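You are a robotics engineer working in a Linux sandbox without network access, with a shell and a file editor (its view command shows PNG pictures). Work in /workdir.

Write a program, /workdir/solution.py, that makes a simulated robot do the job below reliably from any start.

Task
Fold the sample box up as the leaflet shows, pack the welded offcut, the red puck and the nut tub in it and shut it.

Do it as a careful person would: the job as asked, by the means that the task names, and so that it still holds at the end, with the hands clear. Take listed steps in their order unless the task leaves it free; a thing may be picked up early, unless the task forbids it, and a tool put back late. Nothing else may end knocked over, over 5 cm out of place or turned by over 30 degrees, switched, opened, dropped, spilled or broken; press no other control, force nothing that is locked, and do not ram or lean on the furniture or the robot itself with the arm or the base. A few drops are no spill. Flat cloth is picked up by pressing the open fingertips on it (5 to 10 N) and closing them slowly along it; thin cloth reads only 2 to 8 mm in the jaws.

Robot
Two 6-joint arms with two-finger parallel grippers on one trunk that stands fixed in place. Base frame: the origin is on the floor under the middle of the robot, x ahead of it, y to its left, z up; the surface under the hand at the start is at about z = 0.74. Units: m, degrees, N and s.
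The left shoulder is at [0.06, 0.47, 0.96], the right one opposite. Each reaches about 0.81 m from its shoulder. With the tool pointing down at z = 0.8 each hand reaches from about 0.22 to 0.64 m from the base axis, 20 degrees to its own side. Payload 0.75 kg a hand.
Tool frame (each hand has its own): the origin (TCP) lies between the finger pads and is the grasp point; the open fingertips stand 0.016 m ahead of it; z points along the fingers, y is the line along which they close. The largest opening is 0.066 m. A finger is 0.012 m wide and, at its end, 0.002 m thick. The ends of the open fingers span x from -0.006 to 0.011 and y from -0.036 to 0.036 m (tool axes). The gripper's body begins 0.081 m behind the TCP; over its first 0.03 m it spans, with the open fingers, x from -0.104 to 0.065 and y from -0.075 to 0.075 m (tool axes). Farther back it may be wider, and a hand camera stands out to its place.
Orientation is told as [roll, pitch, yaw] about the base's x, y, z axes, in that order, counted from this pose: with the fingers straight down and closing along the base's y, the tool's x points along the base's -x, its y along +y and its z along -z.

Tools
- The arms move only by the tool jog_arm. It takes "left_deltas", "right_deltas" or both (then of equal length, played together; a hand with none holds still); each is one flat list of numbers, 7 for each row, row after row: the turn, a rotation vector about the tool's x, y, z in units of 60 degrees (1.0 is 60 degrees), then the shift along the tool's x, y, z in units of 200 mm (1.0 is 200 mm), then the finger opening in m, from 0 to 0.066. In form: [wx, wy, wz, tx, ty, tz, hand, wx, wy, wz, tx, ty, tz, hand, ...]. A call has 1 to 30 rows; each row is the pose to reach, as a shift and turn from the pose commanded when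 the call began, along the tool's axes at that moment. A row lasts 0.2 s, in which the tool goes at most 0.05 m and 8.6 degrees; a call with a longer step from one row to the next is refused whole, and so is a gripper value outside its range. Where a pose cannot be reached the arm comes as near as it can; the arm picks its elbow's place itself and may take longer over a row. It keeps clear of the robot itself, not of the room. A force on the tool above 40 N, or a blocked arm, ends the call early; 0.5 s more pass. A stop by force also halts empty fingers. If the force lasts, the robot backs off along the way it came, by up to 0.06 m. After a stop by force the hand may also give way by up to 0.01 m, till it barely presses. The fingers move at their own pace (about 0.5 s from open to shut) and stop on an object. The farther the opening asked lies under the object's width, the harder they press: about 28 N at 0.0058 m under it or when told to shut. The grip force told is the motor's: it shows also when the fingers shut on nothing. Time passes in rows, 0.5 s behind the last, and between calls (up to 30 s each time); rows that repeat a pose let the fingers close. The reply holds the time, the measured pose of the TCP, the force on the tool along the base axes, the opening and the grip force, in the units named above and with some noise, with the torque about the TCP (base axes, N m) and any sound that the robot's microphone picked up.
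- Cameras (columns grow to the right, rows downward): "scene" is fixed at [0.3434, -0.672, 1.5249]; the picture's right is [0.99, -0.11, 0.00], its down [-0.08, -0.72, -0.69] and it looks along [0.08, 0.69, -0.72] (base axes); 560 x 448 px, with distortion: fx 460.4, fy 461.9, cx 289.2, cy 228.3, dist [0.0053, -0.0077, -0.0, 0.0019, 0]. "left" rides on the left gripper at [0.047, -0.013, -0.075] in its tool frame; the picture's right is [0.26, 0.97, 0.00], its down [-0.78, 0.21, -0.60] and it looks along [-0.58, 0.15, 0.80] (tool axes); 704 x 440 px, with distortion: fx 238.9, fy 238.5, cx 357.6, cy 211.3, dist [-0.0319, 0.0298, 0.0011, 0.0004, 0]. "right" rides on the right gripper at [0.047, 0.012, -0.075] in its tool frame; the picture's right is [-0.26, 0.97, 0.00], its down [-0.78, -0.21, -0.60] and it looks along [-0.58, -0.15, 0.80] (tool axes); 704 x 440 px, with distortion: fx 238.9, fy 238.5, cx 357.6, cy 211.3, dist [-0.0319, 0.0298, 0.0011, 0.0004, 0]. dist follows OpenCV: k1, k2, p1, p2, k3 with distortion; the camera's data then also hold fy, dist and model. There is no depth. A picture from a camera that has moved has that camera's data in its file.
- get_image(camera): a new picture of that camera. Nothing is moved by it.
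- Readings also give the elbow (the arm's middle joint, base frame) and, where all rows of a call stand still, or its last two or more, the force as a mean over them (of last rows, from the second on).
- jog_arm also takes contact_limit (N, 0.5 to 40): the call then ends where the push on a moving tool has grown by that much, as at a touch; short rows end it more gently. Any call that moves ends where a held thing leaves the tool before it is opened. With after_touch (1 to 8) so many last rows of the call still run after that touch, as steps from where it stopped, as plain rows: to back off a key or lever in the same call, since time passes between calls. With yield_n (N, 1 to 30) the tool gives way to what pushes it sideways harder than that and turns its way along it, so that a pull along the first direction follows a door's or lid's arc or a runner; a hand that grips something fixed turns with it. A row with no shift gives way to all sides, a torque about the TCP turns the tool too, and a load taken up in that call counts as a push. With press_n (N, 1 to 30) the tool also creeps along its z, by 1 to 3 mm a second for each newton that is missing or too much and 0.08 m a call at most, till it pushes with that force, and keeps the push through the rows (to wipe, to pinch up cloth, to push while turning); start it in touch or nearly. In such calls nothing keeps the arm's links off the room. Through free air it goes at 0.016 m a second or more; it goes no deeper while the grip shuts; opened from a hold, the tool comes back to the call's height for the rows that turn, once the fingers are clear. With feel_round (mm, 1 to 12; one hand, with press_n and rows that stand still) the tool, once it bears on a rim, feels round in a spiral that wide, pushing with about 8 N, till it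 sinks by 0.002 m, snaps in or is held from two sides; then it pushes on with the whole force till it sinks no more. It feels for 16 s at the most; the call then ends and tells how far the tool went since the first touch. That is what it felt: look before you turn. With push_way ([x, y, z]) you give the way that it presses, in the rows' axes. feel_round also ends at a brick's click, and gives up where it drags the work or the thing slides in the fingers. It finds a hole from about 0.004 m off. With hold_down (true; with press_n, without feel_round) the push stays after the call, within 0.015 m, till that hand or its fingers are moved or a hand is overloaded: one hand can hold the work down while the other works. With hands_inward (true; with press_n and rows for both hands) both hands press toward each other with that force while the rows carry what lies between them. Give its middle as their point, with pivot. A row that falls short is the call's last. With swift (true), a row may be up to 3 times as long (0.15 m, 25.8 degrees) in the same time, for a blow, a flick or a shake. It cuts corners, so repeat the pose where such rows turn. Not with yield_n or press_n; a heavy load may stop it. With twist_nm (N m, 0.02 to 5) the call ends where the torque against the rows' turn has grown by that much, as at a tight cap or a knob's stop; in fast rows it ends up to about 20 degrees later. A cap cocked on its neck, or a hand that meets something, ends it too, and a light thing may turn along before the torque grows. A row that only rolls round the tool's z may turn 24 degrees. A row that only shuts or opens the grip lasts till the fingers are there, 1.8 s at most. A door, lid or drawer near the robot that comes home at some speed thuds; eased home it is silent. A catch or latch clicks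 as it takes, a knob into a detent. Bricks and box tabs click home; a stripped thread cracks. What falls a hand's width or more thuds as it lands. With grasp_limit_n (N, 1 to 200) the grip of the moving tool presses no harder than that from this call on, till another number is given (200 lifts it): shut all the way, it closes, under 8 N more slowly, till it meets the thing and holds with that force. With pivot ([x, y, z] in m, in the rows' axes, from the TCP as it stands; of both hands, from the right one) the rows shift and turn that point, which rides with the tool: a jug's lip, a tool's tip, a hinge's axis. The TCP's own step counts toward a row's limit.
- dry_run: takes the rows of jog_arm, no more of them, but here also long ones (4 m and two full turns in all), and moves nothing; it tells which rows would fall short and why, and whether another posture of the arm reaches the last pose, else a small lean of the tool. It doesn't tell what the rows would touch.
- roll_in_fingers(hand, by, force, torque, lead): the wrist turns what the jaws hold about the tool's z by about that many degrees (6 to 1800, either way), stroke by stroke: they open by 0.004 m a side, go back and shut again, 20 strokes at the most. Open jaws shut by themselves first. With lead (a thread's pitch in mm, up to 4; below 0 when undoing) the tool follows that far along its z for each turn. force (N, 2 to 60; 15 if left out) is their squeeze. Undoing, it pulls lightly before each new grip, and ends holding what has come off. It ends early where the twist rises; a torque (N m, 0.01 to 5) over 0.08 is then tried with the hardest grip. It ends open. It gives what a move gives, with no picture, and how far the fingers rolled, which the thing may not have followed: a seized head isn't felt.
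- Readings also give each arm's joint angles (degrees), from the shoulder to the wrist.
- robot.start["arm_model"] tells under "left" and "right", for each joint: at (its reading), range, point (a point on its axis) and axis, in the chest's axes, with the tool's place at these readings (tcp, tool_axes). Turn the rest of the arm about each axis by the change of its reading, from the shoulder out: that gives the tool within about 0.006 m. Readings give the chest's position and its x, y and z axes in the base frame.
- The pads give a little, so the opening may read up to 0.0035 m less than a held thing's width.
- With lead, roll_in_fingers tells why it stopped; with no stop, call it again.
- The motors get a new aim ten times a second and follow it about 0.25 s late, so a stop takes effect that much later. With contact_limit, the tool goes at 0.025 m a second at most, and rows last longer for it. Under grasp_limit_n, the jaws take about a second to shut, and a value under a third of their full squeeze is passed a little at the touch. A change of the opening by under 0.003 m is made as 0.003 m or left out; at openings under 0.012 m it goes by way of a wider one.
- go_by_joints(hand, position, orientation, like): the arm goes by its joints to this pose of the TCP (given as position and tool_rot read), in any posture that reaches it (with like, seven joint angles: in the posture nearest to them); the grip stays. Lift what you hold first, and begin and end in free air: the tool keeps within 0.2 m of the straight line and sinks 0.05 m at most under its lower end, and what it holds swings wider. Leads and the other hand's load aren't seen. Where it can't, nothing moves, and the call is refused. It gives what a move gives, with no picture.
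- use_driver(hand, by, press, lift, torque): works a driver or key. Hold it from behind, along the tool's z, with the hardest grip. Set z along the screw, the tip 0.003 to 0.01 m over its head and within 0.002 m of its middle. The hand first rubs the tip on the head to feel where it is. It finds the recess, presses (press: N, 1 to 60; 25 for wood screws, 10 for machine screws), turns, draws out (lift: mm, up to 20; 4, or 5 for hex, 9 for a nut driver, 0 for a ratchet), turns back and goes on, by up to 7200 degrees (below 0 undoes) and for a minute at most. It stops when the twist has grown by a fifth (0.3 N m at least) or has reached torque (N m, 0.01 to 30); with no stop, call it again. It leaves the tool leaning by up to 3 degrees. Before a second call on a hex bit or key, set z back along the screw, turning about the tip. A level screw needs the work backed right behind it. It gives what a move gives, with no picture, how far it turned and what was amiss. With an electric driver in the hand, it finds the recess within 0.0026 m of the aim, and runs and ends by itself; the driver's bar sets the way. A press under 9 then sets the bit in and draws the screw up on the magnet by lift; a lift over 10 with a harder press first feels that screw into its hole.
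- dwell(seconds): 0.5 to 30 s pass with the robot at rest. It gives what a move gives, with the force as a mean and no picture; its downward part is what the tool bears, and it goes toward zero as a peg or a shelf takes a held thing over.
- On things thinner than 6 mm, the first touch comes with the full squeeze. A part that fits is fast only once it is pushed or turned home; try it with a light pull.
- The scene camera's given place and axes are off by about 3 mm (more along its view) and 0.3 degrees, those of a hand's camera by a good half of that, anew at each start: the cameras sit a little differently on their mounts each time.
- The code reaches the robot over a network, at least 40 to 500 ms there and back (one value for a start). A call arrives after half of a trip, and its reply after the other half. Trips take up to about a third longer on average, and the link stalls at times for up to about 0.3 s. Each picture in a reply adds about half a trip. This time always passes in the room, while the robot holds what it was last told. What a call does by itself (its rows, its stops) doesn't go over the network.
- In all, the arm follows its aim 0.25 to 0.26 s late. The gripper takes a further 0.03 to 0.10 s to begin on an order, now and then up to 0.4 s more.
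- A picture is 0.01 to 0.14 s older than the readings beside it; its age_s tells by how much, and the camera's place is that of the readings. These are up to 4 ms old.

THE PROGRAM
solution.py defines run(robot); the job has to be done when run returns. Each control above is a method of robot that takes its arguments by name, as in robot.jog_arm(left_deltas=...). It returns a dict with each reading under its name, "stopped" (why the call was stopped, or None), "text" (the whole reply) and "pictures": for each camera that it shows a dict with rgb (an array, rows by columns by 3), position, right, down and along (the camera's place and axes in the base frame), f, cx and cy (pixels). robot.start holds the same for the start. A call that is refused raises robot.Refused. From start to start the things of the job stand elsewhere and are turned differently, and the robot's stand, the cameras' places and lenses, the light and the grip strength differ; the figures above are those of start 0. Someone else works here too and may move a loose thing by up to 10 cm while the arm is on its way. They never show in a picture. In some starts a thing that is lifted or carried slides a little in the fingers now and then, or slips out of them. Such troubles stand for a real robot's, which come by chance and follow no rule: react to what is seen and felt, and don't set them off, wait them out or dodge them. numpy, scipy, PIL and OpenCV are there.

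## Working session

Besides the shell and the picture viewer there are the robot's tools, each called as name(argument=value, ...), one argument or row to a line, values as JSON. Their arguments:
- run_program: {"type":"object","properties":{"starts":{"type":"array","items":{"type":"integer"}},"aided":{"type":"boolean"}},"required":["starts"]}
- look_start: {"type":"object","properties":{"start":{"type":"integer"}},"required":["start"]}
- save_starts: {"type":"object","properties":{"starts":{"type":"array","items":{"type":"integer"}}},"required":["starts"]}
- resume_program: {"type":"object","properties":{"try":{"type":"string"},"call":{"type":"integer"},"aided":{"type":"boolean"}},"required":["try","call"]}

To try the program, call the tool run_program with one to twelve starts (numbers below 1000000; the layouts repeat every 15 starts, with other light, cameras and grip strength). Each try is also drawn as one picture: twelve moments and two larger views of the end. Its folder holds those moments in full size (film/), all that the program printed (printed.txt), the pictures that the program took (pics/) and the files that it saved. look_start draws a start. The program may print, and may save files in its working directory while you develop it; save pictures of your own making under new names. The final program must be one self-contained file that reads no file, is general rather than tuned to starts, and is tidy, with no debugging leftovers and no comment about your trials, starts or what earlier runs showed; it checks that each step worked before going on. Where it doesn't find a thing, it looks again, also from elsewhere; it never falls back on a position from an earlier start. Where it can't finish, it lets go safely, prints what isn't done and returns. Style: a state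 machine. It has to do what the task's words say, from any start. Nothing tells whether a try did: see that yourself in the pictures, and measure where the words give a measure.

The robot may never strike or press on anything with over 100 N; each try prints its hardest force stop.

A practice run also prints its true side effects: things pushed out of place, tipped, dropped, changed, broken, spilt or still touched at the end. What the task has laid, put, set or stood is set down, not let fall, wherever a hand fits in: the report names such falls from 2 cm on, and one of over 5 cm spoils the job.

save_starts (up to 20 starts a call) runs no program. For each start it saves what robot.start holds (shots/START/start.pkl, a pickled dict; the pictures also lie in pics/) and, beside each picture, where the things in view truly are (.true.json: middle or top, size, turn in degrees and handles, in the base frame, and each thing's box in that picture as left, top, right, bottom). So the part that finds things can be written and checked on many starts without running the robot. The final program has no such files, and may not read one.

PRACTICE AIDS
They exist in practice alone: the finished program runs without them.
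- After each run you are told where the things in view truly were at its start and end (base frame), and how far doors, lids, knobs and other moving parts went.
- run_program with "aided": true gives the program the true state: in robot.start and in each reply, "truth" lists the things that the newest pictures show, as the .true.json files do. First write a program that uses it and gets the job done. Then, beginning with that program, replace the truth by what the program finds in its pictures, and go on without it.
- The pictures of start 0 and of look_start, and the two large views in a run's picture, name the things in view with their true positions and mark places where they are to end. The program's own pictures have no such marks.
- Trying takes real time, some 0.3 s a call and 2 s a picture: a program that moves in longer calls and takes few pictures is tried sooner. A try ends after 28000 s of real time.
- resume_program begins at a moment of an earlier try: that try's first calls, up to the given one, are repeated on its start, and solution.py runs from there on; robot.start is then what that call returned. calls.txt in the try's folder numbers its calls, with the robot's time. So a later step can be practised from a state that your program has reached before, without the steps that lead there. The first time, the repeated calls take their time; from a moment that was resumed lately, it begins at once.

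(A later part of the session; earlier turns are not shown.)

```bash
cd /workdir; cat dev/core.py
```

```text
import contextlib
import itertools

import cv2
import numpy as np
from scipy.ndimage import map_coordinates
from scipy.optimize import least_squares
from scipy.spatial.distance import cdist
from scipy.spatial.transform import Rotation

# Lengths are in millimetres, angles in degrees and forces in newtons throughout.

HANDS = ('left', 'right')
X, Y, Z = np.eye(3)
TABLE = 740.0


def other(hand):
    return 'left' if hand == 'right' else 'right'


def vec(*v):
    return np.array(v, float)


def unit(v):
    return np.asarray(v, float) / np.linalg.norm(v)


def rot(v):
    """Rotation matrix of a rotation vector."""
    return cv2.Rodrigues(np.radians(np.asarray(v, float)))[0]


def rotvec(R):
    return Rotation.from_matrix(R).as_rotvec(degrees=True)


def sin(a):
    return np.sin(np.radians(a))


def cos(a):
    return np.cos(np.radians(a))


def atan2(y, x):
    return np.degrees(np.arctan2(y, x))


def acos(c):
    return np.degrees(np.arccos(np.clip(c, -1, 1)))


def wrap(a):
    return (a + 180) % 360 - 180


def orthonormal(M):
    u, _, vt = np.linalg.svd(np.asarray(M, float))
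    return u @ vt


def frame(z, y):
    """Tool axes with the fingers along z, closing as nearly along y as can be."""
    z = unit(z)
    y = unit(y - z * (z @ y))
    return np.c_[np.cross(y, z), y, z]


# ---------------------------------------------------------------- arm kinematics

SHOULDER = {'left': vec(60, 470, 960), 'right': vec(60, -470, 960)}
JOINT_SIGN = {'left': -1.0, 'right': 1.0}
UPPER_ARM, ELBOW_BEND, FOREARM, WRIST_TO_TCP = np.hypot(300, 60), atan2(60, 300), 300.0, 199.7
FLANGE = np.array([[0, 0, 1.0], [0, 1, 0], [-1, 0, 0]])
FINGERS_DOWN = np.diag([-1.0, 1.0, -1.0])
JOINT_RANGE = np.array([[-175, 175], [-104, 70], [2, 178], [-175, 175], [-105, 126], [-175, 175]])
EASY_RANGE = np.array([[-160, 160], [-96, 66], [6, 170], [-145, 145], [8, 118], [-162, 162]])
DEGREE_WORTH = vec(2, 1.5, 1.5, 2, 2, 2)                             # what a degree to a joint's limit counts in mm of room
JOINT_STIFFNESS = 1000 * np.radians(vec(48, 280, 280, 78, 40, 10))   # N mm a degree


def forward(hand, q):
    """TCP, tool axes, and the Jacobian (shift and turn of the TCP for a degree of each joint)."""
    s = JOINT_SIGN[hand]
    waist = rot(Z * s * q[0])
    elbow = SHOULDER[hand] + waist @ rot(Y * (q[1] + ELBOW_BEND)) @ Z * UPPER_ARM
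    forearm = waist @ rot(Y * (q[1] + q[2] - 90))
    wrist = elbow + forearm @ X * FOREARM
    rolled = forearm @ rot(X * s * q[3])
    R = rolled @ rot(Y * q[4]) @ rot(X * s * q[5]) @ FLANGE
    p = wrist + WRIST_TO_TCP * R[:, 2]
    axes = np.array([s * Z, waist @ Y, waist @ Y, s * forearm @ X, rolled @ Y, s * R[:, 2]])
    arms = p - np.array([SHOULDER[hand], SHOULDER[hand], elbow, wrist, wrist, wrist])
    return p, R, np.r_[np.radians(np.cross(axes, arms)).T, axes.T]


def inverse(hand, p, R, near=None):
    s = JOINT_SIGN[hand]
    w = p - WRIST_TO_TCP * R[:, 2] - SHOULDER[hand]
    d = np.linalg.norm(w)
    waist = atan2(w[1], w[0])
    shoulder = atan2(np.hypot(w[0], w[1]), w[2]) - ELBOW_BEND \
        - acos((UPPER_ARM ** 2 + d * d - FOREARM ** 2) / (2 * UPPER_ARM * d))
    elbow = acos((d * d - UPPER_ARM ** 2 - FOREARM ** 2) / (2 * UPPER_ARM * FOREARM)) + ELBOW_BEND
    M = (rot(Z * waist) @ rot(Y * (shoulder + elbow - 90))).T @ R @ FLANGE.T
    q = vec(s * waist, shoulder, elbow, s * atan2(M[1, 0], -M[2, 0]), acos(M[0, 0]), s * atan2(M[0, 1], M[0, 2]))
    flipped = np.r_[q[:3], wrap(q[3] + 180), -q[4], wrap(q[5] + 180)]
    return flipped if near is not None and abs(flipped - near).sum() < abs(q - near).sum() else q


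def stretch(hand, p, R):
    """Distance from the shoulder to the wrist."""
    return np.linalg.norm(p - WRIST_TO_TCP * R[:, 2] - SHOULDER[hand])


def servo_lag(q):
    """How far each joint rests from its command: a sag, and half the width of its friction band."""
    reach = UPPER_ARM * sin(q[1] + ELBOW_BEND) + FOREARM * sin(q[1] + q[2])
    lowering, raising = 0.22, 1.65 + (reach - 380) * 0.005
    return vec(0, (raising + lowering) / 2, 0.42, 0, 0.1, 0), vec(0.08, (raising - lowering) / 2, 0.55, 0.2, 0.25, 0.15)


# ---------------------------------------------------------------- the box

CARD = 3.0


class Panel:
    """A piece of the blank. Box axes: from the middle of the base, y toward the lid, z up from the table."""

    def __init__(self, parent, pivot, axis, outline):
        self.parent, self.axis = parent, np.asarray(axis, float)
        self.pivot = vec(*pivot, CARD / 2)
        self.outline = np.array(outline, float)


def whole(half):
    return half + [(-x, y) for x, y in half[::-1]]


def lay_out_blank():
    panels = {
        'base': Panel(None, (0, 0), Z, whole([(84, -59.2), (84, 59)])),
        'front': Panel('base', (0, -59.2), -X, whole([(84, -59.2), (85.5, -64), (85.5, -96.4)])),
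        'top': Panel('front', (0, -96.4), -X, whole([(81.2, -96.4), (81.2, -103.1)])),
        'inner': Panel('top', (0, -103.1), -X, whole([(81.2, -103.1), (78.4, -138), (63, -138), (61.6, -141),
                                                      (30, -141), (28.6, -138)])),
        'back': Panel('base', (0, 59), X, whole([(84, 59), (84, 96)])),
        'lid': Panel('back', (0, 96), X, whole([(79.7, 96), (79.7, 204)])),
        'flap': Panel('lid', (0, 204), X, whole([(74.5, 204), (63.3, 232.7)])),
    }
    for s in (1, -1):
        def mirrored(points):
            return [(s * x, y) for x, y in points]
        panels['side', s] = Panel('base', (84 * s, 0), -s * Y, mirrored([(84, -56.2), (120.9, -56.2), (120.9, 56.2), (84, 56.2)]))
        panels['front ear', s] = Panel(('side', s), (0, -55.7), -X, mirrored([(87, -56.2), (87, -103), (109, -103), (119, -83), (119, -56.2)]))
        panels['back ear', s] = Panel(('side', s), (0, 55.7), X, mirrored([(87, 56.2), (87, 100.1), (109, 100.1), (119, 80.2), (119, 56.2)]))
        panels['wing', s] = Panel('lid', (79.5 * s, 0), -s * Y, mirrored([(79.7, 197.5), (108.4, 186.5), (108.4, 134.6), (102.8, 122.9), (96.9, 113.7),
                                                                          (91.2, 107.7), (85.2, 103.8), (79.7, 102.7)]))
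    return panels


PANELS = lay_out_blank()
NAMES = list(PANELS)
HINGES = NAMES[1:]


def chain(name):
    return [] if name == 'base' else chain(PANELS[name].parent) + [name]


MOVED_BY = {name: [number for number, panel in enumerate(NAMES) if name in chain(panel)] for name in HINGES}


def place_panels(angles, origin=np.zeros(3), axes=np.eye(3)):
    """Rotation and shift that take each panel from the flat blank to its place."""
    placed = {'base': (axes, origin)}
    for name in HINGES:
        panel = PANELS[name]
        R, t = placed[panel.parent]
        turn = rot(panel.axis * angles.get(name, 0.0))
        placed[name] = (R @ turn, t + R @ (panel.pivot - turn @ panel.pivot))
    return placed


def inside(outline, points):
    a, b = outline, np.roll(outline, -1, 0)
    x, y = points[:, :1], points[:, 1:2]
    crossing = a[:, 0] + (y - a[:, 1]) * (b[:, 0] - a[:, 0]) / (b[:, 1] - a[:, 1] + 1e-12)
    return (((a[:, 1] > y) != (b[:, 1] > y)) & (x < crossing)).sum(1) % 2 == 1


def sample_edges(step=4.0):
    """Points along the panels' edges: panel number, place on the blank, and outward normal."""
    rows = []
    for number, panel in enumerate(PANELS.values()):
        for a, b in zip(panel.outline, np.roll(panel.outline, -1, 0)):
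            length = np.linalg.norm(b - a)
            if length < 8:
                continue
            normal = vec(b[1] - a[1], a[0] - b[0]) / length
            if inside(panel.outline, ((a + b) / 2 + normal)[None])[0]:
                normal = -normal
            for share in np.linspace(2.5 / length, 1 - 2.5 / length, max(2, int(length / step))):
                rows.append((number, *(a + (b - a) * share), CARD / 2, *normal, 0))
    rows = np.array(rows)
    return rows[:, 0].astype(int), rows[:, 1:4], rows[:, 4:7]


EDGE_PANEL, EDGE_POINT, EDGE_NORMAL = sample_edges()


def cast(placed, eye, targets):
    """For each ray from the eye to a target and each panel: at what share of the way the ray meets it (inf if never)."""
    hits = np.full((len(targets), len(NAMES)), np.inf)
    for number, name in enumerate(NAMES):
        R, t = placed[name]
        start = (eye - t) @ R
        ways = (targets - eye) @ R
        for level in (CARD, 0.0) if start[2] < CARD / 2 else (0.0, CARD):
            share = (level - start[2]) / (ways[:, 2] + 1e-12)
            met = (share > 0) & inside(PANELS[name].outline, start[:2] + share[:, None] * ways[:, :2])
            hits[met, number] = share[met]
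    return hits


# ---------------------------------------------------------------- cameras

MOUNT = {
    'left': (vec(47, -12.5, -75), orthonormal([[0.2574, -0.7752, -0.5769], [0.9663, 0.2064, 0.1537], [0, -0.597, 0.8022]])),
    'right': (vec(47, 12.5, -75), orthonormal([[-0.2554, -0.7753, -0.5777], [0.9668, -0.2052, -0.152], [0, -0.5973, 0.802]])),
}
TIP = vec(3.5, 0, 16.4)   # middle of the closed fingertips, in tool axes


class View:
    """A picture, with the lens and the place of its camera; for a hand's camera, also the hand and its joints' readings."""

    def __init__(self, picture, gain=1, hand=None, q=None):
        self.rgb, self.hand, self.q = np.float32(gain) * picture['rgb'], hand, q
        self.eye = 1000 * np.array(picture['position'], float)
        self.axes = orthonormal(np.array([picture['right'], picture['down'], picture['along']]).T)
        self.told = self.eye, self.axes
        self.K = np.array([[picture['f'], 0, picture['cx']], [0, picture.get('fy', picture['f']), picture['cy']], [0, 0, 1.0]])
        self.dist = np.array(picture.get('dist', np.zeros(5)), float)

    def project(self, points):
        c = (points - self.eye) @ self.axes
        depth = np.maximum(c[..., 2], 0.1)
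        x, y = c[..., 0] / depth, c[..., 1] / depth
        k1, k2, p1, p2, k3 = self.dist
        r2 = np.minimum(x * x + y * y, 6)
        gain = 1 + r2 * (k1 + r2 * (k2 + r2 * k3))
        u = x * gain + 2 * p1 * x * y + p2 * (r2 + 2 * x * x)
        v = y * gain + p1 * (r2 + 2 * y * y) + 2 * p2 * x * y
        return np.stack([self.K[0, 0] * u + self.K[0, 2], self.K[1, 1] * v + self.K[1, 2]], -1)

    def rays(self, pixels):
        flat = cv2.undistortPointsIter(np.asarray(pixels, float).reshape(-1, 1, 2), self.K, self.dist, None, None, (3, 30, 1e-9))
        return np.c_[flat.reshape(-1, 2), np.ones(len(flat))] @ self.axes.T

    def on_level(self, pixels, z):
        rays = self.rays(pixels)
        return self.eye + rays * ((z - self.eye[2]) / rays[:, 2])[:, None]

    def colours(self, pixels):
        at = [pixels[..., 1], pixels[..., 0]]
        return np.stack([map_coordinates(self.rgb[..., k], at, order=1) for k in range(3)], -1)

    def normals(self, points, along, outward):
        """Pixels of points on edges, and the edges' outward normals in the picture."""
        pixels = self.project(points)
        tangent = self.project(points + 0.1 * along) - pixels
        normal = np.c_[tangent[:, 1], -tangent[:, 0]] / (np.linalg.norm(tangent, axis=1)[:, None] + 1e-9)
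        return pixels, normal * np.sign(((self.project(points + 0.1 * outward) - pixels) * normal).sum(1))[:, None]

    def find_steps(self, pixels, normals, reach, accept):
        """How far along each normal the nearest strong step in colour lies that `accept` allows (nan if none)."""
        half = 5
        offsets = np.arange(-np.ceil(reach.max()) - half / 2, np.ceil(reach.max()) + half / 2 + 0.1, 0.5)
        across = np.c_[normals[:, 1], -normals[:, 0]][:, None]
        line = pixels[:, None] + offsets[None, :, None] * normals[:, None]
        colour = sum(self.colours(line + k * across) for k in (-1, 0, 1)) / 3
        within, beyond = colour[:, :-2 * half], colour[:, 2 * half:]
        middle = offsets[half:-half]
        strength = np.linalg.norm(colour[:, half + 2:2 - half] - colour[:, half - 2:-half - 2], axis=-1)
        peak = np.zeros(strength.shape, bool)
        peak[:, 1:-1] = (strength[:, 1:-1] >= strength[:, :-2]) & (strength[:, 1:-1] >= strength[:, 2:])
        allowed = peak & accept(within, beyond) & (abs(middle) <= reach[:, None]) & (strength > 7)
        score = np.where(allowed, np.minimum(strength, 40) * (1.3 - abs(middle) / reach[:, None]), 0)
        best, rows = np.clip(score.argmax(1), 1, len(middle) - 2), np.arange(len(pixels))
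        a, b, c = (strength[rows, best + k] for k in (-1, 0, 1))
        found = middle[best] + 0.25 * (a - c) / np.minimum(a - 2 * b + c, -1e-6)
        return np.where(score.max(1) > 0, found, np.nan)


def is_dark(c):
    return c.max(-1) < 62


def is_card(c):
    r, g, b = np.moveaxis(c, -1, 0)
    return (r > 1.05 * g) & (r < 1.5 * g) & (b < 0.9 * g) & (b > 0.45 * g) & (r > 55)


def is_green(c):
    r, g, b = np.moveaxis(c, -1, 0)
    return (g > 1.17 * r) & (g > b) & (g > 30)


def is_red(c):
    r, g, b = np.moveaxis(c, -1, 0)
    return (r > 1.3 * b) & (r + 1.2 * b > 2.5 * g) & (r > 55)


def is_yellow(c):
    r, g, b = np.moveaxis(c, -1, 0)
    return (b < 0.53 * g) & (r > 0.9 * g) & (r < 1.7 * g - 0.9 * b) & (g > 70)


def is_colourless(c):
    return ~(is_green(c) | is_card(c) | is_red(c) | is_yellow(c))


def is_gripper(c):
    return is_dark(c) & is_colourless(c)


def white_balance(picture):
    """The gains for red, green and blue that give the table its usual colour in a camera's pictures."""
    c = cv2.blur(np.asarray(picture['rgb'], np.float32), (5, 5))
    table = c[(c[..., 1] > 1.08 * c[..., 0]) & (c[..., 1] > c[..., 2]) & (c[..., 1] > 40)]
    return np.clip(vec(87.5, 125, 99.5) / np.median(table, 0), 0.7, 1.5) if len(table) > 10000 else np.ones(3)


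def finger_lines(opening):
    """Points, directions and outward sides of the edges that the hand's camera sees of its fingers."""
    rows = []
    for s in (1, -1):
        gap = opening / 2
        rows += [(x, s * gap, 16.5, *X, *Z) for x in np.linspace(0, 7, 8)]
        rows += [(-1.35 - 0.359 * d, s * (gap + 0.098 * d), 16.56 - d, 0.359, -0.098 * s, 1, *-X) for d in np.linspace(3, 42, 14)]
        rows += [(8.23 + 0.213 * d, s * (gap + 2.76 + 0.395 * d), 16.56 - d, 0.213, 0.395 * s, -1, *X) for d in np.linspace(3, 25, 12)]
    rows = np.array(rows)
    return rows[:, :3], rows[:, 3:6], rows[:, 6:]


def calibrate_mount(hand, picture, opening):
    """Where the camera sits on the hand, told by the outline of the open fingers."""
    view = View(picture, white_balance(picture))
    points, along, outward = finger_lines(opening)

    def seat(x):
        view.eye, view.axes = MOUNT[hand][0] + x[:3], rot(x[3:]) @ MOUNT[hand][1]

    x = np.zeros(6)
    for reach, scale in ((11, 3), (4, 1), (2, 0.3)):
        seat(x)
        pixels, normals = view.normals(points, along, outward)
        steps = view.find_steps(pixels, normals, np.full(len(points), reach),
                                lambda a, b: (a.max(-1) < 80) & (b.max(-1) > a.max(-1) + 25))
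        seen = np.isfinite(steps)
< truncated lines 365-532 >
...T @ (weight * steps) + information @ (prior - self.x))
            self.x += update
        self.cov = np.linalg.inv(total)
        self.seat(view)
        seen[seen] = abs(steps - H @ update) < 1
        hidden = is_colourless(view.colours(pixels - 3 * normals)) | is_gripper(view.colours(pixels + 2.5 * normals))
        return EDGE_PANEL[index[seen]], EDGE_PANEL[index[seen | ~(hidden | on_card)]]

    def support(self, views, name, angle):
        """How well some views bear out that a crease stands near an angle."""
        trial = self.copy()
        trial.expect(name, angle, 7)
        counts = [[np.isin(panels, MOVED_BY[name]).sum() for panels in trial.absorb(view)] for view in views]
        fitting, sought = np.sum(counts, 0)
        return fitting / (sought + 8)

    def guess(self, views, name, angles):
        self.expect(name, max(angles, key=lambda angle: self.support(views, name, angle)), 7)


# ---------------------------------------------------------------- moving the arms

OPEN = 66.0
MOST_LEAD = vec(3, 0.7, 0.7, 1.5, 1.5, 1)


class Trouble(Exception):
    """A move or a step did not go as planned."""


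class Aim:
    """What a hand is to do: its TCP, tool axes, finger opening, and the force that it puts on something with a finger."""

    def __init__(self, p, R, opening, push=(0, 0, 0), finger=0):
        self.p, self.R, self.opening, self.push, self.finger = np.asarray(p, float), R, opening, np.asarray(push, float), finger

    @staticmethod
    def tip(point, R, opening, finger=0, push=(0, 0, 0)):
        """With the end of one finger (+1 or -1), or the middle between both (0), at a point."""
        return Aim(point - R @ (TIP + Y * finger * opening / 2), R, opening, push, finger)

    def fingertip(self, finger=0):
        return self.p + self.R @ (TIP + Y * finger * self.opening / 2)

    def but(self, shift=(0, 0, 0), opening=None, push=None):
        return Aim(self.p + shift, self.R, self.opening if opening is None else opening, self.push if push is None else push, self.finger)

    def lowest_tip(self):
        slope = self.R[2, 1] * self.opening
        return self.fingertip(-np.sign(slope) * (abs(slope) > 0.5))

    def toward(self, goal, share):
        def mix(a, b):
            return a + (b - a) * share
        return Aim(mix(self.p, goal.p), self.R @ rot(share * rotvec(self.R.T @ goal.R)),
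                   mix(self.opening, goal.opening), mix(self.push, goal.push), goal.finger)


class Arm:
    def __init__(self, hand, reply):
        self.hand = hand
        self.read(reply)
        self.wanted = self.q.copy()                    # joint readings aimed at
        self.sent = self.q - servo_lag(self.q)[0]      # joint angles of the last command
        self.way = np.zeros(6)                         # which way each joint last went
        self.aimed_opening, self.push = min(self.opening, OPEN), np.zeros(3)
        self.resting = self.q.copy()                   # `wanted`, without the part that makes the push
        self.lead = np.zeros(6)                        # added to the command to overcome a load

    def read(self, reply):
        hand = self.hand
        R = Rotation.from_euler('xyz', reply[hand + '_tool_rot'], degrees=True).as_matrix() @ FINGERS_DOWN
        self.q = inverse(hand, 1000 * np.array(reply[hand + '_position']), R, np.delete(reply[hand + '_joint angles'], 2))
        self.opening, self.grip = 1000 * reply[hand + '_opening'], reply[hand + '_grasp_force']
        self.force = np.array(reply[hand + '_force'])

    def command(self, belief, aim):
        """The joint angles and the opening to command for an aim, led so as to make up for the joints' sag and friction."""
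        self.resting = q = belief.joints(self.hand, aim.p, aim.R, self.resting)
        load = np.r_[aim.push / np.radians(1), np.cross(aim.fingertip(aim.finger) - aim.p, aim.push)]
        q = q + forward(self.hand, q)[2].T @ load / JOINT_STIFFNESS
        self.way = np.clip(self.way + (q - self.wanted) / 0.15, -1, 1)
        sag, band = servo_lag(q)
        self.wanted, self.sent = q, q + self.lead - sag + band * self.way * max(0, 1 - np.linalg.norm(aim.push) / 14)
        self.aimed_opening, self.push = aim.opening, aim.push
        return np.r_[self.sent, aim.opening]

    def settle(self):
        """In free air the readings tell where the command really lies."""
        sag, band = servo_lag(self.q)
        middle = self.q - sag
        self.sent = np.where(abs(self.way) > 0.99, middle + band * self.way,
                             np.clip(self.sent, middle - 1.3 * band, middle + 1.3 * band))
        self.wanted = self.q.copy()

    def lean_in(self, gain=0.9):
        """Lead the command by what a load has held the joints back."""
        self.lead = np.clip(self.lead + gain * (self.resting - self.q), -MOST_LEAD, MOST_LEAD)

    def halt(self):
        self.sent, self.wanted, self.resting = self.q.copy(), self.q.copy(), self.q.copy()
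        self.way, self.push, self.lead = np.zeros(6), np.zeros(3), np.zeros(6)


def way_between(hand, a, b, step, turn):
    """How many rows a hand needs from one aim to another, and its aim at each share of the way.
    Where the forearm has to roll far, the tool turns as the joints take it."""
    first, last = inverse(hand, a.p, a.R), inverse(hand, b.p, b.R)
    angle = np.linalg.norm(rotvec(a.R.T @ b.R))

    def aim_at(share):
        aim = a.toward(b, share)
        if max(abs(last - first)[[3, 5]]) > 40:
            aim.R = forward(hand, first + (last - first) * share)[1] if share < 1 else b.R
        return aim if share == 1 else within_reach(hand, aim)
    return max(np.linalg.norm(b.p - a.p) / step, angle / turn, abs(last - first).max() / 12, np.linalg.norm(b.push - a.push) / 4), aim_at


def rows_needed(hand, a, b):
    """How many rows jog_arm needs from one command to another."""
    (p, R, _), (next_p, next_R, _) = forward(hand, a[:6]), forward(hand, b[:6])
    return max(np.linalg.norm(next_p - p) / 44, np.linalg.norm(rotvec(R.T @ next_R)) / 7.8, abs(b - a)[:6].max() / 16)


def jog_rows(hand, commands):
    """The rows that take a hand from the first of some commands through the others."""
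    start, axes, _ = forward(hand, commands[0][:6])
    rows = []
    for command in commands[1:]:
        p, R, _ = forward(hand, command[:6])
        rows += [*rotvec(axes.T @ R) / 60, *(p - start) @ axes / 200, np.clip(command[6], 0, OPEN) / 1000]
    return [float(value) for value in rows]


def shares(count):
    count = max(1, int(np.ceil(count - 1e-6)))
    return np.arange(1, count + 1) / count


class Body:
    """The robot: moves its hands to aims given in true places, and keeps the belief up to date with its pictures."""

    def __init__(self, robot):
        self.robot = robot
        self.arms = {hand: Arm(hand, robot.start) for hand in HANDS}
        self.gains = {camera: white_balance(picture) for camera, picture in robot.start['pictures'].items()}
        self.belief = Belief()
        self.clicks = 0

    def call(self, control, **arguments):
        reply = getattr(self.robot, control)(**arguments)
        self.clicks += str(reply.get('heard')).count('click')
        if 'left_position' in reply:
            for arm in self.arms.values():
                arm.read(reply)
        return reply

    def aim(self, hand):
        arm = self.arms[hand]
        return Aim(*self.belief.tool(hand, arm.resting)[:2], arm.aimed_opening, arm.push)

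    def actual(self, hand):
        arm = self.arms[hand]
        return Aim(*self.belief.tool(hand, arm.q)[:2], arm.opening)

    def move(self, paths, step=25.0, turn=6.0, stay=0, free=False, **options):
        """Take each hand through its list of aims (of equal length), at most `step` mm and `turn` degrees a row."""
        hands = list(paths)
        stations = list(zip(*([self.aim(hand), *paths[hand]] for hand in hands)))
        rows = []
        for before, after in zip(stations, stations[1:]):
            counts, ways = zip(*(way_between(hand, a, b, step, turn) for hand, a, b in zip(hands, before, after)))
            rows += [[way(share) for way in ways] for share in shares(max(counts))]
        self.vet([dict(zip(hands, row)) for row in rows])
        arms = [self.arms[hand] for hand in hands]
        commands = [np.array([np.r_[arm.sent, arm.aimed_opening] for arm in arms])]
        for arm in arms:
            arm.lead = arm.lead * (not free)
        for row in rows + rows[-1:] * stay:
            last, new = commands[-1], np.array([arm.command(self.belief, aim) for arm, aim in zip(arms, row)])
            commands += [last + (new - last) * share for share in shares(max(map(rows_needed, hands, last, new)))]
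        for first in range(0, len(commands) - 1, 30):
            batch = np.array(commands[first:first + 31])
            reply = self.jog({hand: jog_rows(hand, batch[:, k]) for k, hand in enumerate(hands)}, options)
        if free:
            for arm in arms:
                arm.settle()
        return reply

    def vet(self, rows):
        """Make sure that the hands can reach some rows of aims, and that the arms do not run into each other."""
        present = {hand: self.aim(hand) for hand in HANDS}
        least = min(gap_between_arms(present), 0) - 4
        for row in rows:
            for hand, aim in row.items():
                if not reachable(hand, aim):
                    raise Trouble(f'the {hand} hand cannot reach {aim.p.round()}')
            if gap_between_arms({**present, **row}) < least:
                raise Trouble('the arms would meet')

    def jog(self, rows, options):
        try:
            reply = self.call('jog_arm', **{hand + '_deltas': deltas for hand, deltas in rows.items()}, **options)
            halted, why = HANDS * bool(reply['stopped']), reply['stopped']
            if not why and any('out of reach' in key for key in reply):
                halted, why = list(rows), 'an arm fell short'
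        except self.robot.Refused as refusal:
            halted, why = list(rows), str(refusal)
        for hand in halted:
            self.arms[hand].halt()
        if why:
            raise Trouble(why)
        return reply

    def miss(self, hand):
        return np.linalg.norm(self.actual(hand).p - self.aim(hand).p)

    def reach(self, goals, within=1.5, **options):
        """Move through free air, and correct until the hands are there."""
        for _ in range(3):
            self.move({hand: [goal] for hand, goal in goals.items()}, free=True, **options)
            goals = {hand: goal for hand, goal in goals.items() if self.miss(hand) > within}
            if not goals:
                break

    def shove(self, paths, **options):
        """Move against a light load, and make up for how far the hands were held back."""
        self.move(paths, **options)
        for hand in paths:
            self.arms[hand].lean_in()

    def view(self, camera):
        picture = self.call('get_image', camera=camera)['pictures'][camera]
        view = View(picture, self.gains[camera], *((camera, self.arms[camera].q) if camera in HANDS else ()))
        self.belief.seat(view)
        return view


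def within_reach(hand, aim):
    """The aim, drawn toward the shoulder if it lies too far from it."""
    excess = stretch(hand, aim.p, aim.R) - 594
    return aim.but(unit(SHOULDER[hand] - (aim.p - WRIST_TO_TCP * aim.R[:, 2])) * excess) if excess > 0 else aim


def reachable(hand, aim, margin=0.0):
    q = inverse(hand, aim.p, aim.R)
    return stretch(hand, aim.p, aim.R) < 600 - margin \
        and bool(((q > JOINT_RANGE[:, 0] + 2 + margin / 2) & (q < JOINT_RANGE[:, 1] - 2 - margin / 2)).all())


# ---------------------------------------------------------------- room for the hands

FINGER_SPHERES = np.array([(x, s * y, z, r) for x, y, z, r in (
    (-1.5, 4.3, 4, 4), (6.5, 4.3, 4, 4), (-4.5, 7.7, -10, 6), (7.5, 7.7, -10, 6), (-8, 13, -30, 9.5), (8, 13, -30, 9.5), (0, 21, -57, 19))
    for s in (1, -1)])
BODY_SPHERES = np.array([(0, y, -97, 22) for y in (-55, -28, 0, 28, 55)]
                        + [(-84, 0, -104, 29), (-48, 0, -115, 24), (48, 0, -86, 24), (0, 0, -135, 36), (0, 0, -170, 36), (0, 0, -200, 40)], float)
HAND_SPHERES = np.r_[FINGER_SPHERES, BODY_SPHERES]
JAW_SIDE = np.r_[np.sign(FINGER_SPHERES[:, 1]), np.zeros(len(BODY_SPHERES))]
FOREARM_SHARES = np.linspace(0.16, 1, 6)
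RADII = np.r_[HAND_SPHERES[:, 3], np.full(len(FOREARM_SHARES), 40)]
GAP_WORTH = np.where(RADII < 10, 4, 2)   # the fingers are placed more surely than the wrist


def arm_spheres(hand, aim):
    """The gripper without the last of its fingertips, the wrist and the forearm, as rows of centre and radius."""
    centres = aim.p + (HAND_SPHERES[:, :3] + np.outer(JAW_SIDE, Y) * aim.opening / 2) @ aim.R.T
    wrist = aim.p - WRIST_TO_TCP * aim.R[:, 2]
    span, way = np.linalg.norm(wrist - SHOULDER[hand]), unit(wrist - SHOULDER[hand])
    bend = acos((UPPER_ARM ** 2 + span ** 2 - FOREARM ** 2) / (2 * UPPER_ARM * span))
    elbow = SHOULDER[hand] + UPPER_ARM * (way * cos(bend) + unit(Z - way * way[2]) * sin(bend))
    return np.c_[np.r_[centres, wrist + np.outer(FOREARM_SHARES, elbow - wrist)], RADII]


def gap_between_arms(aims):
    return gap_between(*(arm_spheres(hand, aims[hand]) for hand in HANDS))


def gaps(spheres, others):
    return (cdist(spheres[:, :3], others[:, :3]) - others[:, 3]).min(1, initial=np.inf) - spheres[:, 3]


def gap_between(spheres, others):
    return gaps(spheres, others).min()


def freedom(hand, aim, obstacles):
    """The least of the margins, in mm, that an aim leaves to the arm's limits, the table, the robot's plate and obstacles."""
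    margin = 590 - stretch(hand, aim.p, aim.R)
    if margin <= 0:
        return margin
    q = inverse(hand, aim.p, aim.R)
    spheres = arm_spheres(hand, aim)
    centres, radii = spheres[:, :3], spheres[:, 3]
    to_plate = np.hypot(np.maximum(centres[:, 0] - 177, 0), np.maximum(centres[:, 2] - 830, 0)) - radii
    return min(margin, (DEGREE_WORTH * np.minimum(q - EASY_RANGE[:, 0], EASY_RANGE[:, 1] - q)).min(), to_plate.min() - 18,
               3 * ((centres[:, 2] - radii)[12:].min() - TABLE - 6), (GAP_WORTH * gaps(spheres, obstacles)).min())


def tool_axes(across, lean=0.0, roll=0.0, flip=1):
    """Fingers that close along the level direction `across`, with the wrist first leaned along
    Z x across by `lean` and then rolled toward `across` by `roll`. Finger `flip` is on the side of `across`."""
    along = np.cross(Z, across)
    return rot(along * roll) @ frame(-Z * cos(lean) - along * sin(lean), flip * across)


def touch(point, R, opening, finger=0, push=(0, 0, 0), normal=Z):
    """The aim that brings the foremost corner of a fingertip to a point of a surface with that normal."""
    corners = np.array([(x, y * s, 0) for x in (-4.8, 4.8) for y in (0, 2.6) for s in ([finger] if finger else [1, -1])]) @ R.T
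    return Aim.tip(point - normal * (corners @ normal).min(), R, opening, finger, push)
```

```bash
cd /workdir; sed -n 360,535p dev/core.py
```

```text
        seat(x)
        pixels, normals = view.normals(points, along, outward)
        steps = view.find_steps(pixels, normals, np.full(len(points), reach),
                                lambda a, b: (a.max(-1) < 80) & (b.max(-1) > a.max(-1) + 25))
        seen = np.isfinite(steps)

        def misfit(x):
            seat(x)
            return np.r_[(((view.project(points) - pixels) * normals).sum(1) - steps)[seen], 0.2 * x[:3], 3 * x[3:]]
        x = least_squares(misfit, x, loss='soft_l1', f_scale=scale).x
    seat(x)
    return view.eye, view.axes


# ---------------------------------------------------------------- what is known of the box and the arms

POSE, PLACE, ANGLES = slice(0, 6), [0, 1, 5], slice(6, 6 + len(HINGES))
ARM = {'left': slice(21, 30), 'right': slice(30, 39)}
SCENE, JITTER, STATE_SIZE = slice(39, 45), slice(45, 51), 51
SLOT = {name: ANGLES.start + k for k, name in enumerate(HINGES)}


class Belief:
    """Gaussian estimate of the box's pose, its hinge angles, the arms' joint offsets and the scene camera's seat."""
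    locked = ()  # dev

    def __init__(self):
        self.x = np.zeros(STATE_SIZE)
        self.x[2] = TABLE
        spread = np.full(STATE_SIZE, 0.02)
        spread[SCENE] = [4, 4, 4, 0.35, 0.35, 0.35]
        for hand in HANDS:
            spread[ARM[hand]] = [0.8, 0.8, 0.8, 2, 1.5, 2.5, 3, 3, 3]
        self.cov = np.diag(spread ** 2)
        self.mount = dict(MOUNT)
        self.locked = ()   # the creases that cannot move any more

    def copy(self):
        twin = Belief()
        twin.adopt(self)
        return twin

    def adopt(self, source):
        self.x, self.cov, self.mount, self.locked = source.x.copy(), source.cov.copy(), source.mount, source.locked

    def at(self, place):
        """A copy with the box lying at a place (x, y, heading)."""
        twin = self.copy()
        twin.x[PLACE] = place
        return twin

    def reset(self, index, value, spread):
        index = np.arange(STATE_SIZE)[index]
        self.x[index], self.cov[index], self.cov[:, index] = value, 0, 0
        self.cov[index, index] = np.square(spread)

    def loosen(self, shift, turn):
        """Allow for the box having slid on the table."""
        self.cov[PLACE, PLACE] += vec(shift, shift, turn) ** 2

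    def doubt(self, spread, names=HINGES):
        """Allow for creases having given way."""
        slots = [SLOT[name] for name in names if name not in self.locked]
        self.cov[slots, slots] += spread ** 2

    def expect(self, name, angle, spread):
        if name not in self.locked:
            self.reset(SLOT[name], angle, spread)

    def angle(self, name):
        return self.x[SLOT[name]]

    def way_to(self, place):
        return vec(*(place[:2] - self.x[:2]), wrap(place[2] - self.x[5]))

    @property
    def angles(self):
        return dict(zip(HINGES, self.x[ANGLES]))

    @property
    def origin(self):
        return self.x[:3].copy()

    @property
    def axes(self):
        return rot(vec(self.x[3], self.x[4], 0)) @ rot(Z * self.x[5])

    def to_world(self, point):
        return self.origin + np.asarray(point, float) @ self.axes.T

    def to_box(self, point):
        return (point - self.origin) @ self.axes

    def placed(self):
        return place_panels(self.angles, self.origin, self.axes)

    def tool(self, hand, q):
        offsets = self.x[ARM[hand]]
        p, R, jacobian = forward(hand, q + offsets[:6])
        return p + offsets[6:], R, jacobian

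    def joints(self, hand, p, R, near=None):
        offsets = self.x[ARM[hand]]
        return inverse(hand, p - offsets[6:], R, near) - offsets[:6]

    def seat(self, view):
        """Put the view's camera where the estimate has it. Returns how it shifts and turns with the state."""
        change = np.zeros((6, STATE_SIZE))
        if not view.hand:
            view.eye, view.axes = view.told[0] + self.x[SCENE][:3], rot(self.x[SCENE][3:]) @ view.told[1]
            change[:, SCENE] = np.eye(6)
            return change
        p, R, jacobian = self.tool(view.hand, view.q)
        arm = R @ self.mount[view.hand][0]
        view.eye, view.axes = p + arm + self.x[JITTER][:3], rot(self.x[JITTER][3:]) @ R @ self.mount[view.hand][1]
        jacobian[:3] += np.radians(np.cross(jacobian[3:].T, arm)).T
        change[:, ARM[view.hand]] = np.c_[jacobian, np.eye(6)[:, :3]]
        change[:, JITTER] = np.eye(6)
        return change

    def edges(self, view, camera_change):
        """The box's edges that the view should show: pixels, normals, their change with the state, and whether card lies behind."""
        placed = self.placed()
        R = np.array([placed[name][0] for name in NAMES])[EDGE_PANEL]
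        t = np.array([placed[name][1] for name in NAMES])[EDGE_PANEL]
        points = np.einsum('nij,nj->ni', R, EDGE_POINT) + t
        outward, up = np.einsum('nij,nj->ni', R, EDGE_NORMAL), R[:, :, 2]
        along = np.cross(up, outward)
        _, normals = view.normals(points, along, outward)
        lean = ((view.project(points + up) - view.project(points)) * normals).sum(1)
        points = points + up * np.sign(lean)[:, None] * CARD / 2
        pixels = view.project(points)
        gradient = np.stack([((view.project(points + 0.05 * e) - pixels) * normals).sum(1) / 0.05 for e in np.eye(3)], 1)
        scale = np.linalg.norm(gradient, axis=1) + 1e-9
        height, width = view.rgb.shape[:2]
        shown = (pixels.min(1) > 5) & (pixels[:, 0] < width - 6) & (pixels[:, 1] < height - 6) \
            & ((points - view.eye) @ view.axes[:, 2] > 25)
        sideways = gradient / scale[:, None] ** 2
        distance = np.linalg.norm(points - view.eye, axis=1)
        shown &= (1 - cast(placed, view.eye, points + 0.5 * sideways).min(1)) * distance < 2.5
        behind = np.minimum(cast(placed, view.eye, points + 1.5 * sideways).min(1), cast(placed, view.eye, points + 4 * sideways).min(1))
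        on_card = np.isfinite(behind)
        shown &= ~on_card | ((behind - 1) * distance > 5)

        def turning(pivot):
            return np.radians(np.cross(points - pivot, gradient))
        change = -np.c_[gradient, turning(view.eye)] @ camera_change
        change[:, POSE] += np.c_[gradient, turning(self.origin)]
        for name in HINGES:
            R, t = placed[name]
            change[:, SLOT[name]] = np.isin(EDGE_PANEL, MOVED_BY[name]) * (turning(R @ PANELS[name].pivot + t) @ (R @ PANELS[name].axis))
        return np.nonzero(shown)[0], pixels[shown], normals[shown], change[shown], on_card[shown]

    def absorb(self, view):
        """Fit the estimate to the edges in a view. Returns the panel numbers of the edge points that fit,
        and of those that were looked for where nothing hides them."""
        self.reset(JITTER, 0, [0.4, 0.4, 0.4, 0.06, 0.06, 0.06])
        prior, information = self.x.copy(), np.linalg.inv(self.cov)
        for limit, tolerance in ((30, 6), (18, 3), (10, 1.5), (5, 0.8), (3, 0.5), (2, 0.4)):
            index, pixels, normals, change, on_card = self.edges(view, self.seat(view))
            if len(index) < 8:
                self.x = prior
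                return np.zeros(0, int), np.zeros(0, int)
            reach = np.clip(3 * np.sqrt(((change @ self.cov) * change).sum(1)), 2, limit)
            steps = view.find_steps(pixels, normals, reach, lambda a, b: is_card(a) & np.where(
                on_card[:, None], is_card(b), ~is_card(b) & (is_green(b) | ~is_dark(b))))
            seen = np.isfinite(steps)
            H, steps, noise = change[seen], steps[seen], np.where(on_card[seen], 2.5, 1.0) * (0.6 + tolerance)
            update = np.zeros(STATE_SIZE)
            for easing in (3, 1.5, 1, 1):
                weight = 1 / (1 + ((steps - H @ update) / (tolerance * easing)) ** 2) / noise ** 2
                total = information + H.T @ (weight[:, None] * H)
                update = np.linalg.solve(total, H.T @ (weight * steps) + information @ (prior - self.x))
            self.x += update
        self.cov = np.linalg.inv(total)
        self.seat(view)
```

```bash
cd /workdir; sed -n 1,330p dev/steps.py
```

```text
from sight import *

# ---------------------------------------------------------------- getting about, and moving the box

PRESS = 19.0      # holds the card down whichever way the joints' friction acts
HOLD = 15.0       # holds a pinched wall down
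GAPE = 58.0       # the opening with which the fingers go down over a wall
AMPLE = 12.0      # so much room to every limit is enough
NO_PUSH = np.zeros(3)
NOTHING = np.zeros((0, 4))


def surface_points(number, spacing=11):
    grid = np.mgrid[-121:121:spacing, -141:233:spacing].reshape(2, -1).T
    grid = grid[inside(PANELS[NAMES[number]].outline, grid)]
    return np.r_[np.c_[grid, np.full(len(grid), CARD / 2)], EDGE_POINT[EDGE_PANEL == number][::2]]


SURFACE = {name: surface_points(number) for number, name in enumerate(NAMES)}


def kind(name):
    return name if isinstance(name, str) else name[0]


def outward(name):
    """The way from a panel's crease to its far edge on the flat blank."""
    return np.cross(Z, PANELS[name].axis)


def depth(name):
    """How far a panel reaches from its crease."""
    return ((PANELS[name].outline - PANELS[name].pivot[:2]) @ outward(name)[:2]).max()


def crease_spots(name, beyond=0.0):
    """Places along a crease at which to work on it, so far beyond it."""
    places = {'side': (0, -35, 35), 'wing': (160, 145, 175), 'front ear': (98,), 'back ear': (101,)}.get(kind(name), (0, -40, 40))
    along = abs(PANELS[name].axis) * (name[1] if 'ear' in kind(name) else 1)
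    return [PANELS[name].pivot * [1, 1, 0] + along * place + outward(name) * beyond for place in places]


def parked(hand):
    side = np.sign(SHOULDER[hand][1])
    return Aim([330, side * 330, 980], rot(Z * -side * 30) @ FINGERS_DOWN, OPEN)


def carried(aim, before, after):
    """The aim that lies to the box after a change as it did before."""
    return Aim(after.to_world(before.to_box(aim.p)), after.axes @ before.axes.T @ aim.R, aim.opening, aim.push)


def leaning(hand, point, lean, swing=0.0):
    """Tool axes with the wrist leaned from over a point toward the shoulder, or `swing` beside that way."""
    way = point - SHOULDER[hand]
    return rot(Z * (atan2(way[1], way[0]) + swing)) @ rot(-Y * lean) @ FINGERS_DOWN


def swept(hand, aims):
    """The room that an arm takes on its way down to the first of some aims, through them, and up from the last."""
    return np.concatenate([arm_spheres(hand, aim) for aim in (aims[0].but(Z * 45), *aims, aims[-1].but(Z * 45))])


def ranked(options):
    """The options (room, cost, plan) that have room, the best mix of room and cost first."""
    return sorted((option for option in options if option[0] > 0), key=lambda option: option[1] - min(option[0], 30) - 2 * min(option[0], 10))


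def paired(first, second, plan):
    """The option that needs two others, one for each hand."""
    room = min(first[0], second[0], 30)
    return room, first[1] + second[1] + room - (min(first[0], 30) + min(second[0], 30)) / 2, plan


class Hands(Eyes):
    """Finds room for the hands, takes them from place to place, and lays the box where a step needs it."""

    def __init__(self, robot):
        super().__init__(robot)
        self.surroundings = NOTHING
        self.setbacks = 0      # in the present step; each makes the choice of how to do it more varied
        self.chance = np.random.default_rng(0)

    def angle(self, name):
        return self.belief.angle(name)

    def take_stock(self, but=None):
        """Note what there is to keep clear of, besides the box."""
        loose = [item.spheres(item.pose) for item in self.items if item.pose is not None and item is not but]
        self.surroundings = np.concatenate([self.table.obstacles, *loose])

    def card_points(self, angles=None, without=None):
        placed = place_panels({**self.belief.angles, **(angles or {})}, self.belief.origin, self.belief.axes)
        points = np.concatenate([SURFACE[name] @ R.T + t for name, (R, t) in placed.items() if without not in chain(name)])
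        return np.c_[points, np.full(len(points), CARD / 2)]

    def box_points(self, angles=None, without=None):
        """What stands up of the box or lies in it, as spheres."""
        points = self.card_points(angles, without)
        packed = [item.spheres(self.in_box(item.seat)) for item in self.items if item.seat is not None]
        return np.concatenate([points[points[:, 2] > TABLE + 12], *packed])

    def room(self, hand, aims, obstacles=NOTHING):
        """The least margin that some aims leave; where a hand presses down, the table has to be under it."""
        obstacles = np.r_[self.surroundings, obstacles]
        least = np.inf
        for aim in aims:
            least = min(least, freedom(hand, aim, obstacles))
            if aim.push[2] < -8:
                least = min(least, 2 * (self.table.margin(aim.lowest_tip()) - 5))
            if least <= 0:
                break
        return least

    def choose(self, options, what):
        options = ranked((room, cost + self.chance.uniform(0, 8 * self.setbacks), plan) for room, cost, plan in options)
        if not options:
            raise Trouble(f'no room to {what}')
        self.tell(what, *options[0])  # dev
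        return options[0][2]

    # ---- through free air

    def way_round(self, hand, start, goal):
        """The aim half way between two others that keeps the arm clear of the other one."""
        middle = way_between(hand, start, goal, 1, 1)[1](0.5)
        obstacles = np.r_[self.surroundings, arm_spheres(other(hand), self.aim(other(hand)))]

        def gap(via):
            aims = [way_between(hand, *ends, 1, 1)[1](share) for ends in ((start, via), (goal, via)) for share in (0.3, 0.65, 1)]
            return min(15, *(gap_between(arm_spheres(hand, aim), obstacles) for aim in aims))
        back = unit((SHOULDER[hand] - middle.p) * [1, 1, 0])
        return max((within_reach(hand, middle.but(back * far + Z * high)) for far in (0, 50, 100) for high in (0, 50)), key=gap)

    def travel(self, goals):
        """Take the hands to the goals: up, across, and down."""
        height = self.card_points()[:, 2].max() + 45
        paths = {}
        for hand, goal in goals.items():
            up, over = (within_reach(hand, aim.but(Z * max(0, height - aim.lowest_tip()[2], TABLE + 60 - aim.lowest_tip()[2])))
                        for aim in (self.aim(hand).but(push=NO_PUSH), goal))
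            paths[hand] = [up, self.way_round(hand, up, over), over, goal]
        self.move(paths, step=32, turn=7, stay=1, free=True, grasp_limit_n=200)

    def park(self, *hands):
        goals = {hand: parked(hand) for hand in hands if np.linalg.norm(self.aim(hand).p - parked(hand).p) > 20}
        if goals:
            self.travel(goals)

    def approach(self, hand, aim, height):
        """Bring a hand over an aim and look; returns the aim, moved along with what the look has corrected."""
        before = self.belief.copy()
        self.travel({hand: within_reach(hand, aim.but(Z * height, push=NO_PUSH))})
        self.look(hand)
        return carried(aim, before, self.belief)

    def let_up(self, hand, lift=0.0):
        """Take a press off, and the fingers up by `lift`."""
        eased = self.aim(hand).but(push=NO_PUSH)
        self.move({hand: [eased, within_reach(hand, eased.but(Z * lift))]}, step=15, free=lift > 10, stay=1)

    def let_go(self, hand, opening=GAPE):
        self.move({hand: [self.aim(hand).but(opening=opening, push=NO_PUSH)]}, stay=2, grasp_limit_n=200)
        self.let_up(hand, 50)

    def withdraw(self):
        """Let go of whatever the hands hold or press, and draw them back the way the fingers point."""
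        self.move({hand: [self.aim(hand).but(opening=max(self.arms[hand].opening + 6, 26), push=NO_PUSH)] for hand in HANDS},
                  stay=2, grasp_limit_n=200)
        for hand in sorted(HANDS, key=lambda hand: -self.aim(hand).p[2]):
            aim = self.aim(hand)
            if aim.p[2] < TABLE + 200:
                self.move({hand: [within_reach(hand, aim.but(25 * Z - 35 * aim.R[:, 2]))]}, step=12, free=True)
            self.park(hand)

    # ---- pressing and pinching

    def plan_pin(self, hand, spots, obstacles):
        """The ways in which a hand's closed fingers can press on one of some spots of the flat card."""
        for spot, lean, swing, spin in itertools.product(spots, (0, 12, 22, 32, 42), (0, -25, 25, -50, 50), (0, -45, 45)):
            if lean or not swing:
                point = self.belief.to_world(spot + Z * CARD)
                aim = touch(point, leaning(hand, point, lean, swing) @ rot(Z * spin), 0, push=-Z * PRESS)
                yield self.room(hand, [aim, aim.but(Z * 45)], obstacles), 0.25 * lean + 0.05 * abs(swing) + 0.05 * abs(spin), aim

    def press(self, hand, aim):
        aim = self.approach(hand, aim, 45)
        eased = aim.but(push=NO_PUSH)
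        self.reach({hand: eased.but(Z * 7)}, within=2.5, step=15)
        self.move({hand: [eased, aim]}, step=4, stay=1)
        self.report('pressed', hand)  # dev

    def handles(self):
        """The raised side walls; or, while there is none, the raised ears."""
        return [name for name in HINGES if kind(name) == 'side' and self.angle(name) > 45] \
            or [name for name in HINGES if 'ear' in kind(name) and self.angle(name) > 55 and self.angle(PANELS[name].parent) < 20]

    def pinch_aims(self, name, upright=False):
        """The ways in which a hand can take a raised wall, ear or wing by its faces, each with its cost."""
        across = self.belief.axes @ outward(name)
        spots = [spot + X * name[1] * 4 for spot in crease_spots(name)] if 'ear' in kind(name) else crease_spots(name)
        rolls = (0,) if upright or self.angle('front') > 70 else (0, 12, 24)
        for spot, lean, roll, flip in itertools.product(spots, range(-50, 51, 10), rolls, (1, -1)):
            point = self.belief.to_world(spot + Z * 6 + outward(name) * 4 * sin(roll))
            yield 0.25 * abs(lean) + 0.5 * roll, touch(point, tool_axes(across, lean, roll, flip), 0)

    def gaping(self, name, aim):
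        """The open fingers before a pinch, set evenly about the panel however far that leans."""
        opened = aim.but(self.belief.axes @ outward(name) * depth(name) * cos(min(self.angle(name), 90)) / 2, GAPE, NO_PUSH)
        return opened.but(Z * (aim.fingertip() - opened.lowest_tip())[2])

    def descent(self, name, aim):
        return [self.gaping(name, aim).but(Z * height) for height in (0, 14, 28)]

    def pinch(self, hand, name, aim):
        before = self.belief.copy()
        self.reach({hand: self.approach(hand, self.gaping(name, aim), 50)}, within=2, step=15)
        self.move({hand: [carried(aim, before, self.belief)]}, step=6, stay=2)
        self.report('pinched', hand)  # dev
        if not 0.5 < self.arms[hand].opening < 9:
            raise Trouble('the fingers did not close on the card')

    def plan_hold(self, hand, wall, obstacles):
        return ranked((self.room(hand, [way.but(push=-Z * HOLD) for way in self.descent(wall, aim)], obstacles), cost, aim)
                      for cost, aim in self.pinch_aims(wall, upright=True))

    def hold(self, hand, wall, aim):
        """Hold a side wall upright, and the box down by it."""
        self.pinch(hand, wall, aim)
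        lower = self.aim(hand).but(-Z * 3)
        self.move({hand: [lower, lower.but(push=-Z * HOLD)]}, stay=1)
        self.belief.expect(wall, 89, 3)
        self.belief.loosen(3, 2)

    # ---- laying the box where a step has room

    @contextlib.contextmanager
    def imagining(self, place):
        real, self.belief = self.belief, self.belief.at(place)
        try:
            yield
        finally:
            self.belief = real

    def clearance(self, place):
        """How far the box at a place would be from touching anything, or from tipping off the table."""
        with self.imagining(place):
            points = self.card_points()
        return min(gap_between(points[::2], self.surroundings), self.table.margin(points.mean(0)) - 25)

    def slide_path(self, place):
        """Places on the way to another: shifting and turning together, or else one after the other."""
        along = np.linspace(0, 1, 7)
        early, late = np.minimum(2 * along, 1), np.maximum(2 * along - 1, 0)
        paths = [self.belief.x[PLACE] + np.c_[shift, shift, turn] * self.belief.way_to(place)
                 for shift, turn in ((along, along), (early, late), (late, early))]
        return max(paths, key=lambda path: min(8, *map(self.clearance, path[1:-1])))

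    def plan_carry(self, path):
        obstacles, later = self.box_points(), [self.belief.at(place) for place in path[:0:-2]]
        for handle, hand in itertools.product(self.handles(), HANDS):
            for cost, aim in self.pinch_aims(handle):
                room = self.room(hand, self.descent(handle, aim), obstacles)
                if room > 0:
                    yield min(room, self.room(hand, (carried(aim, self.belief, step) for step in later))), cost, (hand, handle, aim)

    def carry(self, place):
        """Slide the box by a handle to a place, or as far toward it as one grip allows."""
        belief, path = self.belief, self.slide_path(place)
        for count in (7, 5, 3):
            options = ranked(self.plan_carry(path[:count]))
            if options and options[0][0] > 4:
                break
        hand, handle, aim = self.choose(options, 'move the box')
        self.park(other(hand))
        self.pinch(hand, handle, aim)
        aims = [carried(self.aim(hand), belief, belief.at(step)) for step in path[:count]]
        self.move({hand: [aim.but(Z * 2) for aim in aims] + aims[-1:]}, step=12, turn=4, stay=1)
        belief.x[PLACE] = path[count - 1]
        belief.loosen(6, 4)
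        self.let_go(hand)
        self.look(hand)
        self.report('carried', hand, True)  # dev

    def lies_at(self, place):
        way = self.belief.way_to(place)
        return np.linalg.norm(way[:2]) < 20 and abs(way[2]) < 7

    def find_place(self, plan, home):
        """The place nearest to a home at which a step has ample room, or else the one where it has the most."""
        def room_at(place):
            if self.clearance(place) < 2:
                return 0
            with self.imagining(place):
                return max((option[0] for option in ranked(plan())[:3]), default=0)
        offsets = sorted(itertools.product((0, 15, 30, 50, -15), (0, -25, 25), (0, -10, 10)), key=lambda way: np.linalg.norm(vec(*way) * [1, 1, 2.5]))
        tried = []
        for place in [home + offset for offset in offsets]:
            for spot in [self.belief.x[PLACE]] * bool(self.lies_at(place) and not any(self.lies_at(spot) for _, spot in tried)) + [place]:
                tried.append((room_at(spot), spot))
                if tried[-1][0] >= AMPLE - 0.25 * len(tried):
                    return spot
        return max(tried, key=lambda entry: entry[0])[1]

    def prepare(self, plan, home, what):
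        """Have the box lie where a step has room, and choose how to do the step there."""
        if home is not None:
            place = self.find_place(plan, home)
            for _ in range(4):
                way = self.belief.way_to(place)
                if np.linalg.norm(way[:2]) < 9 and abs(way[2]) < 4:
                    break
                self.carry(place)
        return self.choose(plan(), what)


# ---------------------------------------------------------------- folding

LEVEL = -2.0      # the roll at which one fingertip is on the card and the other just over the table
UPRIGHTS = ('front', ('side', 1), ('side', -1), ('front ear', 1), ('front ear', -1))   # held by the double wall


def spring_back(angle):
    """Where a crease comes to rest after it was folded so far."""
    return 0.59 * (angle - 15)


class Straddle:
    """Folding a flap up with one hand: one finger pins the panel that the flap is hinged to, and the
    other takes the flap's edge along by friction while the hand rolls about the pinning fingertip."""
```

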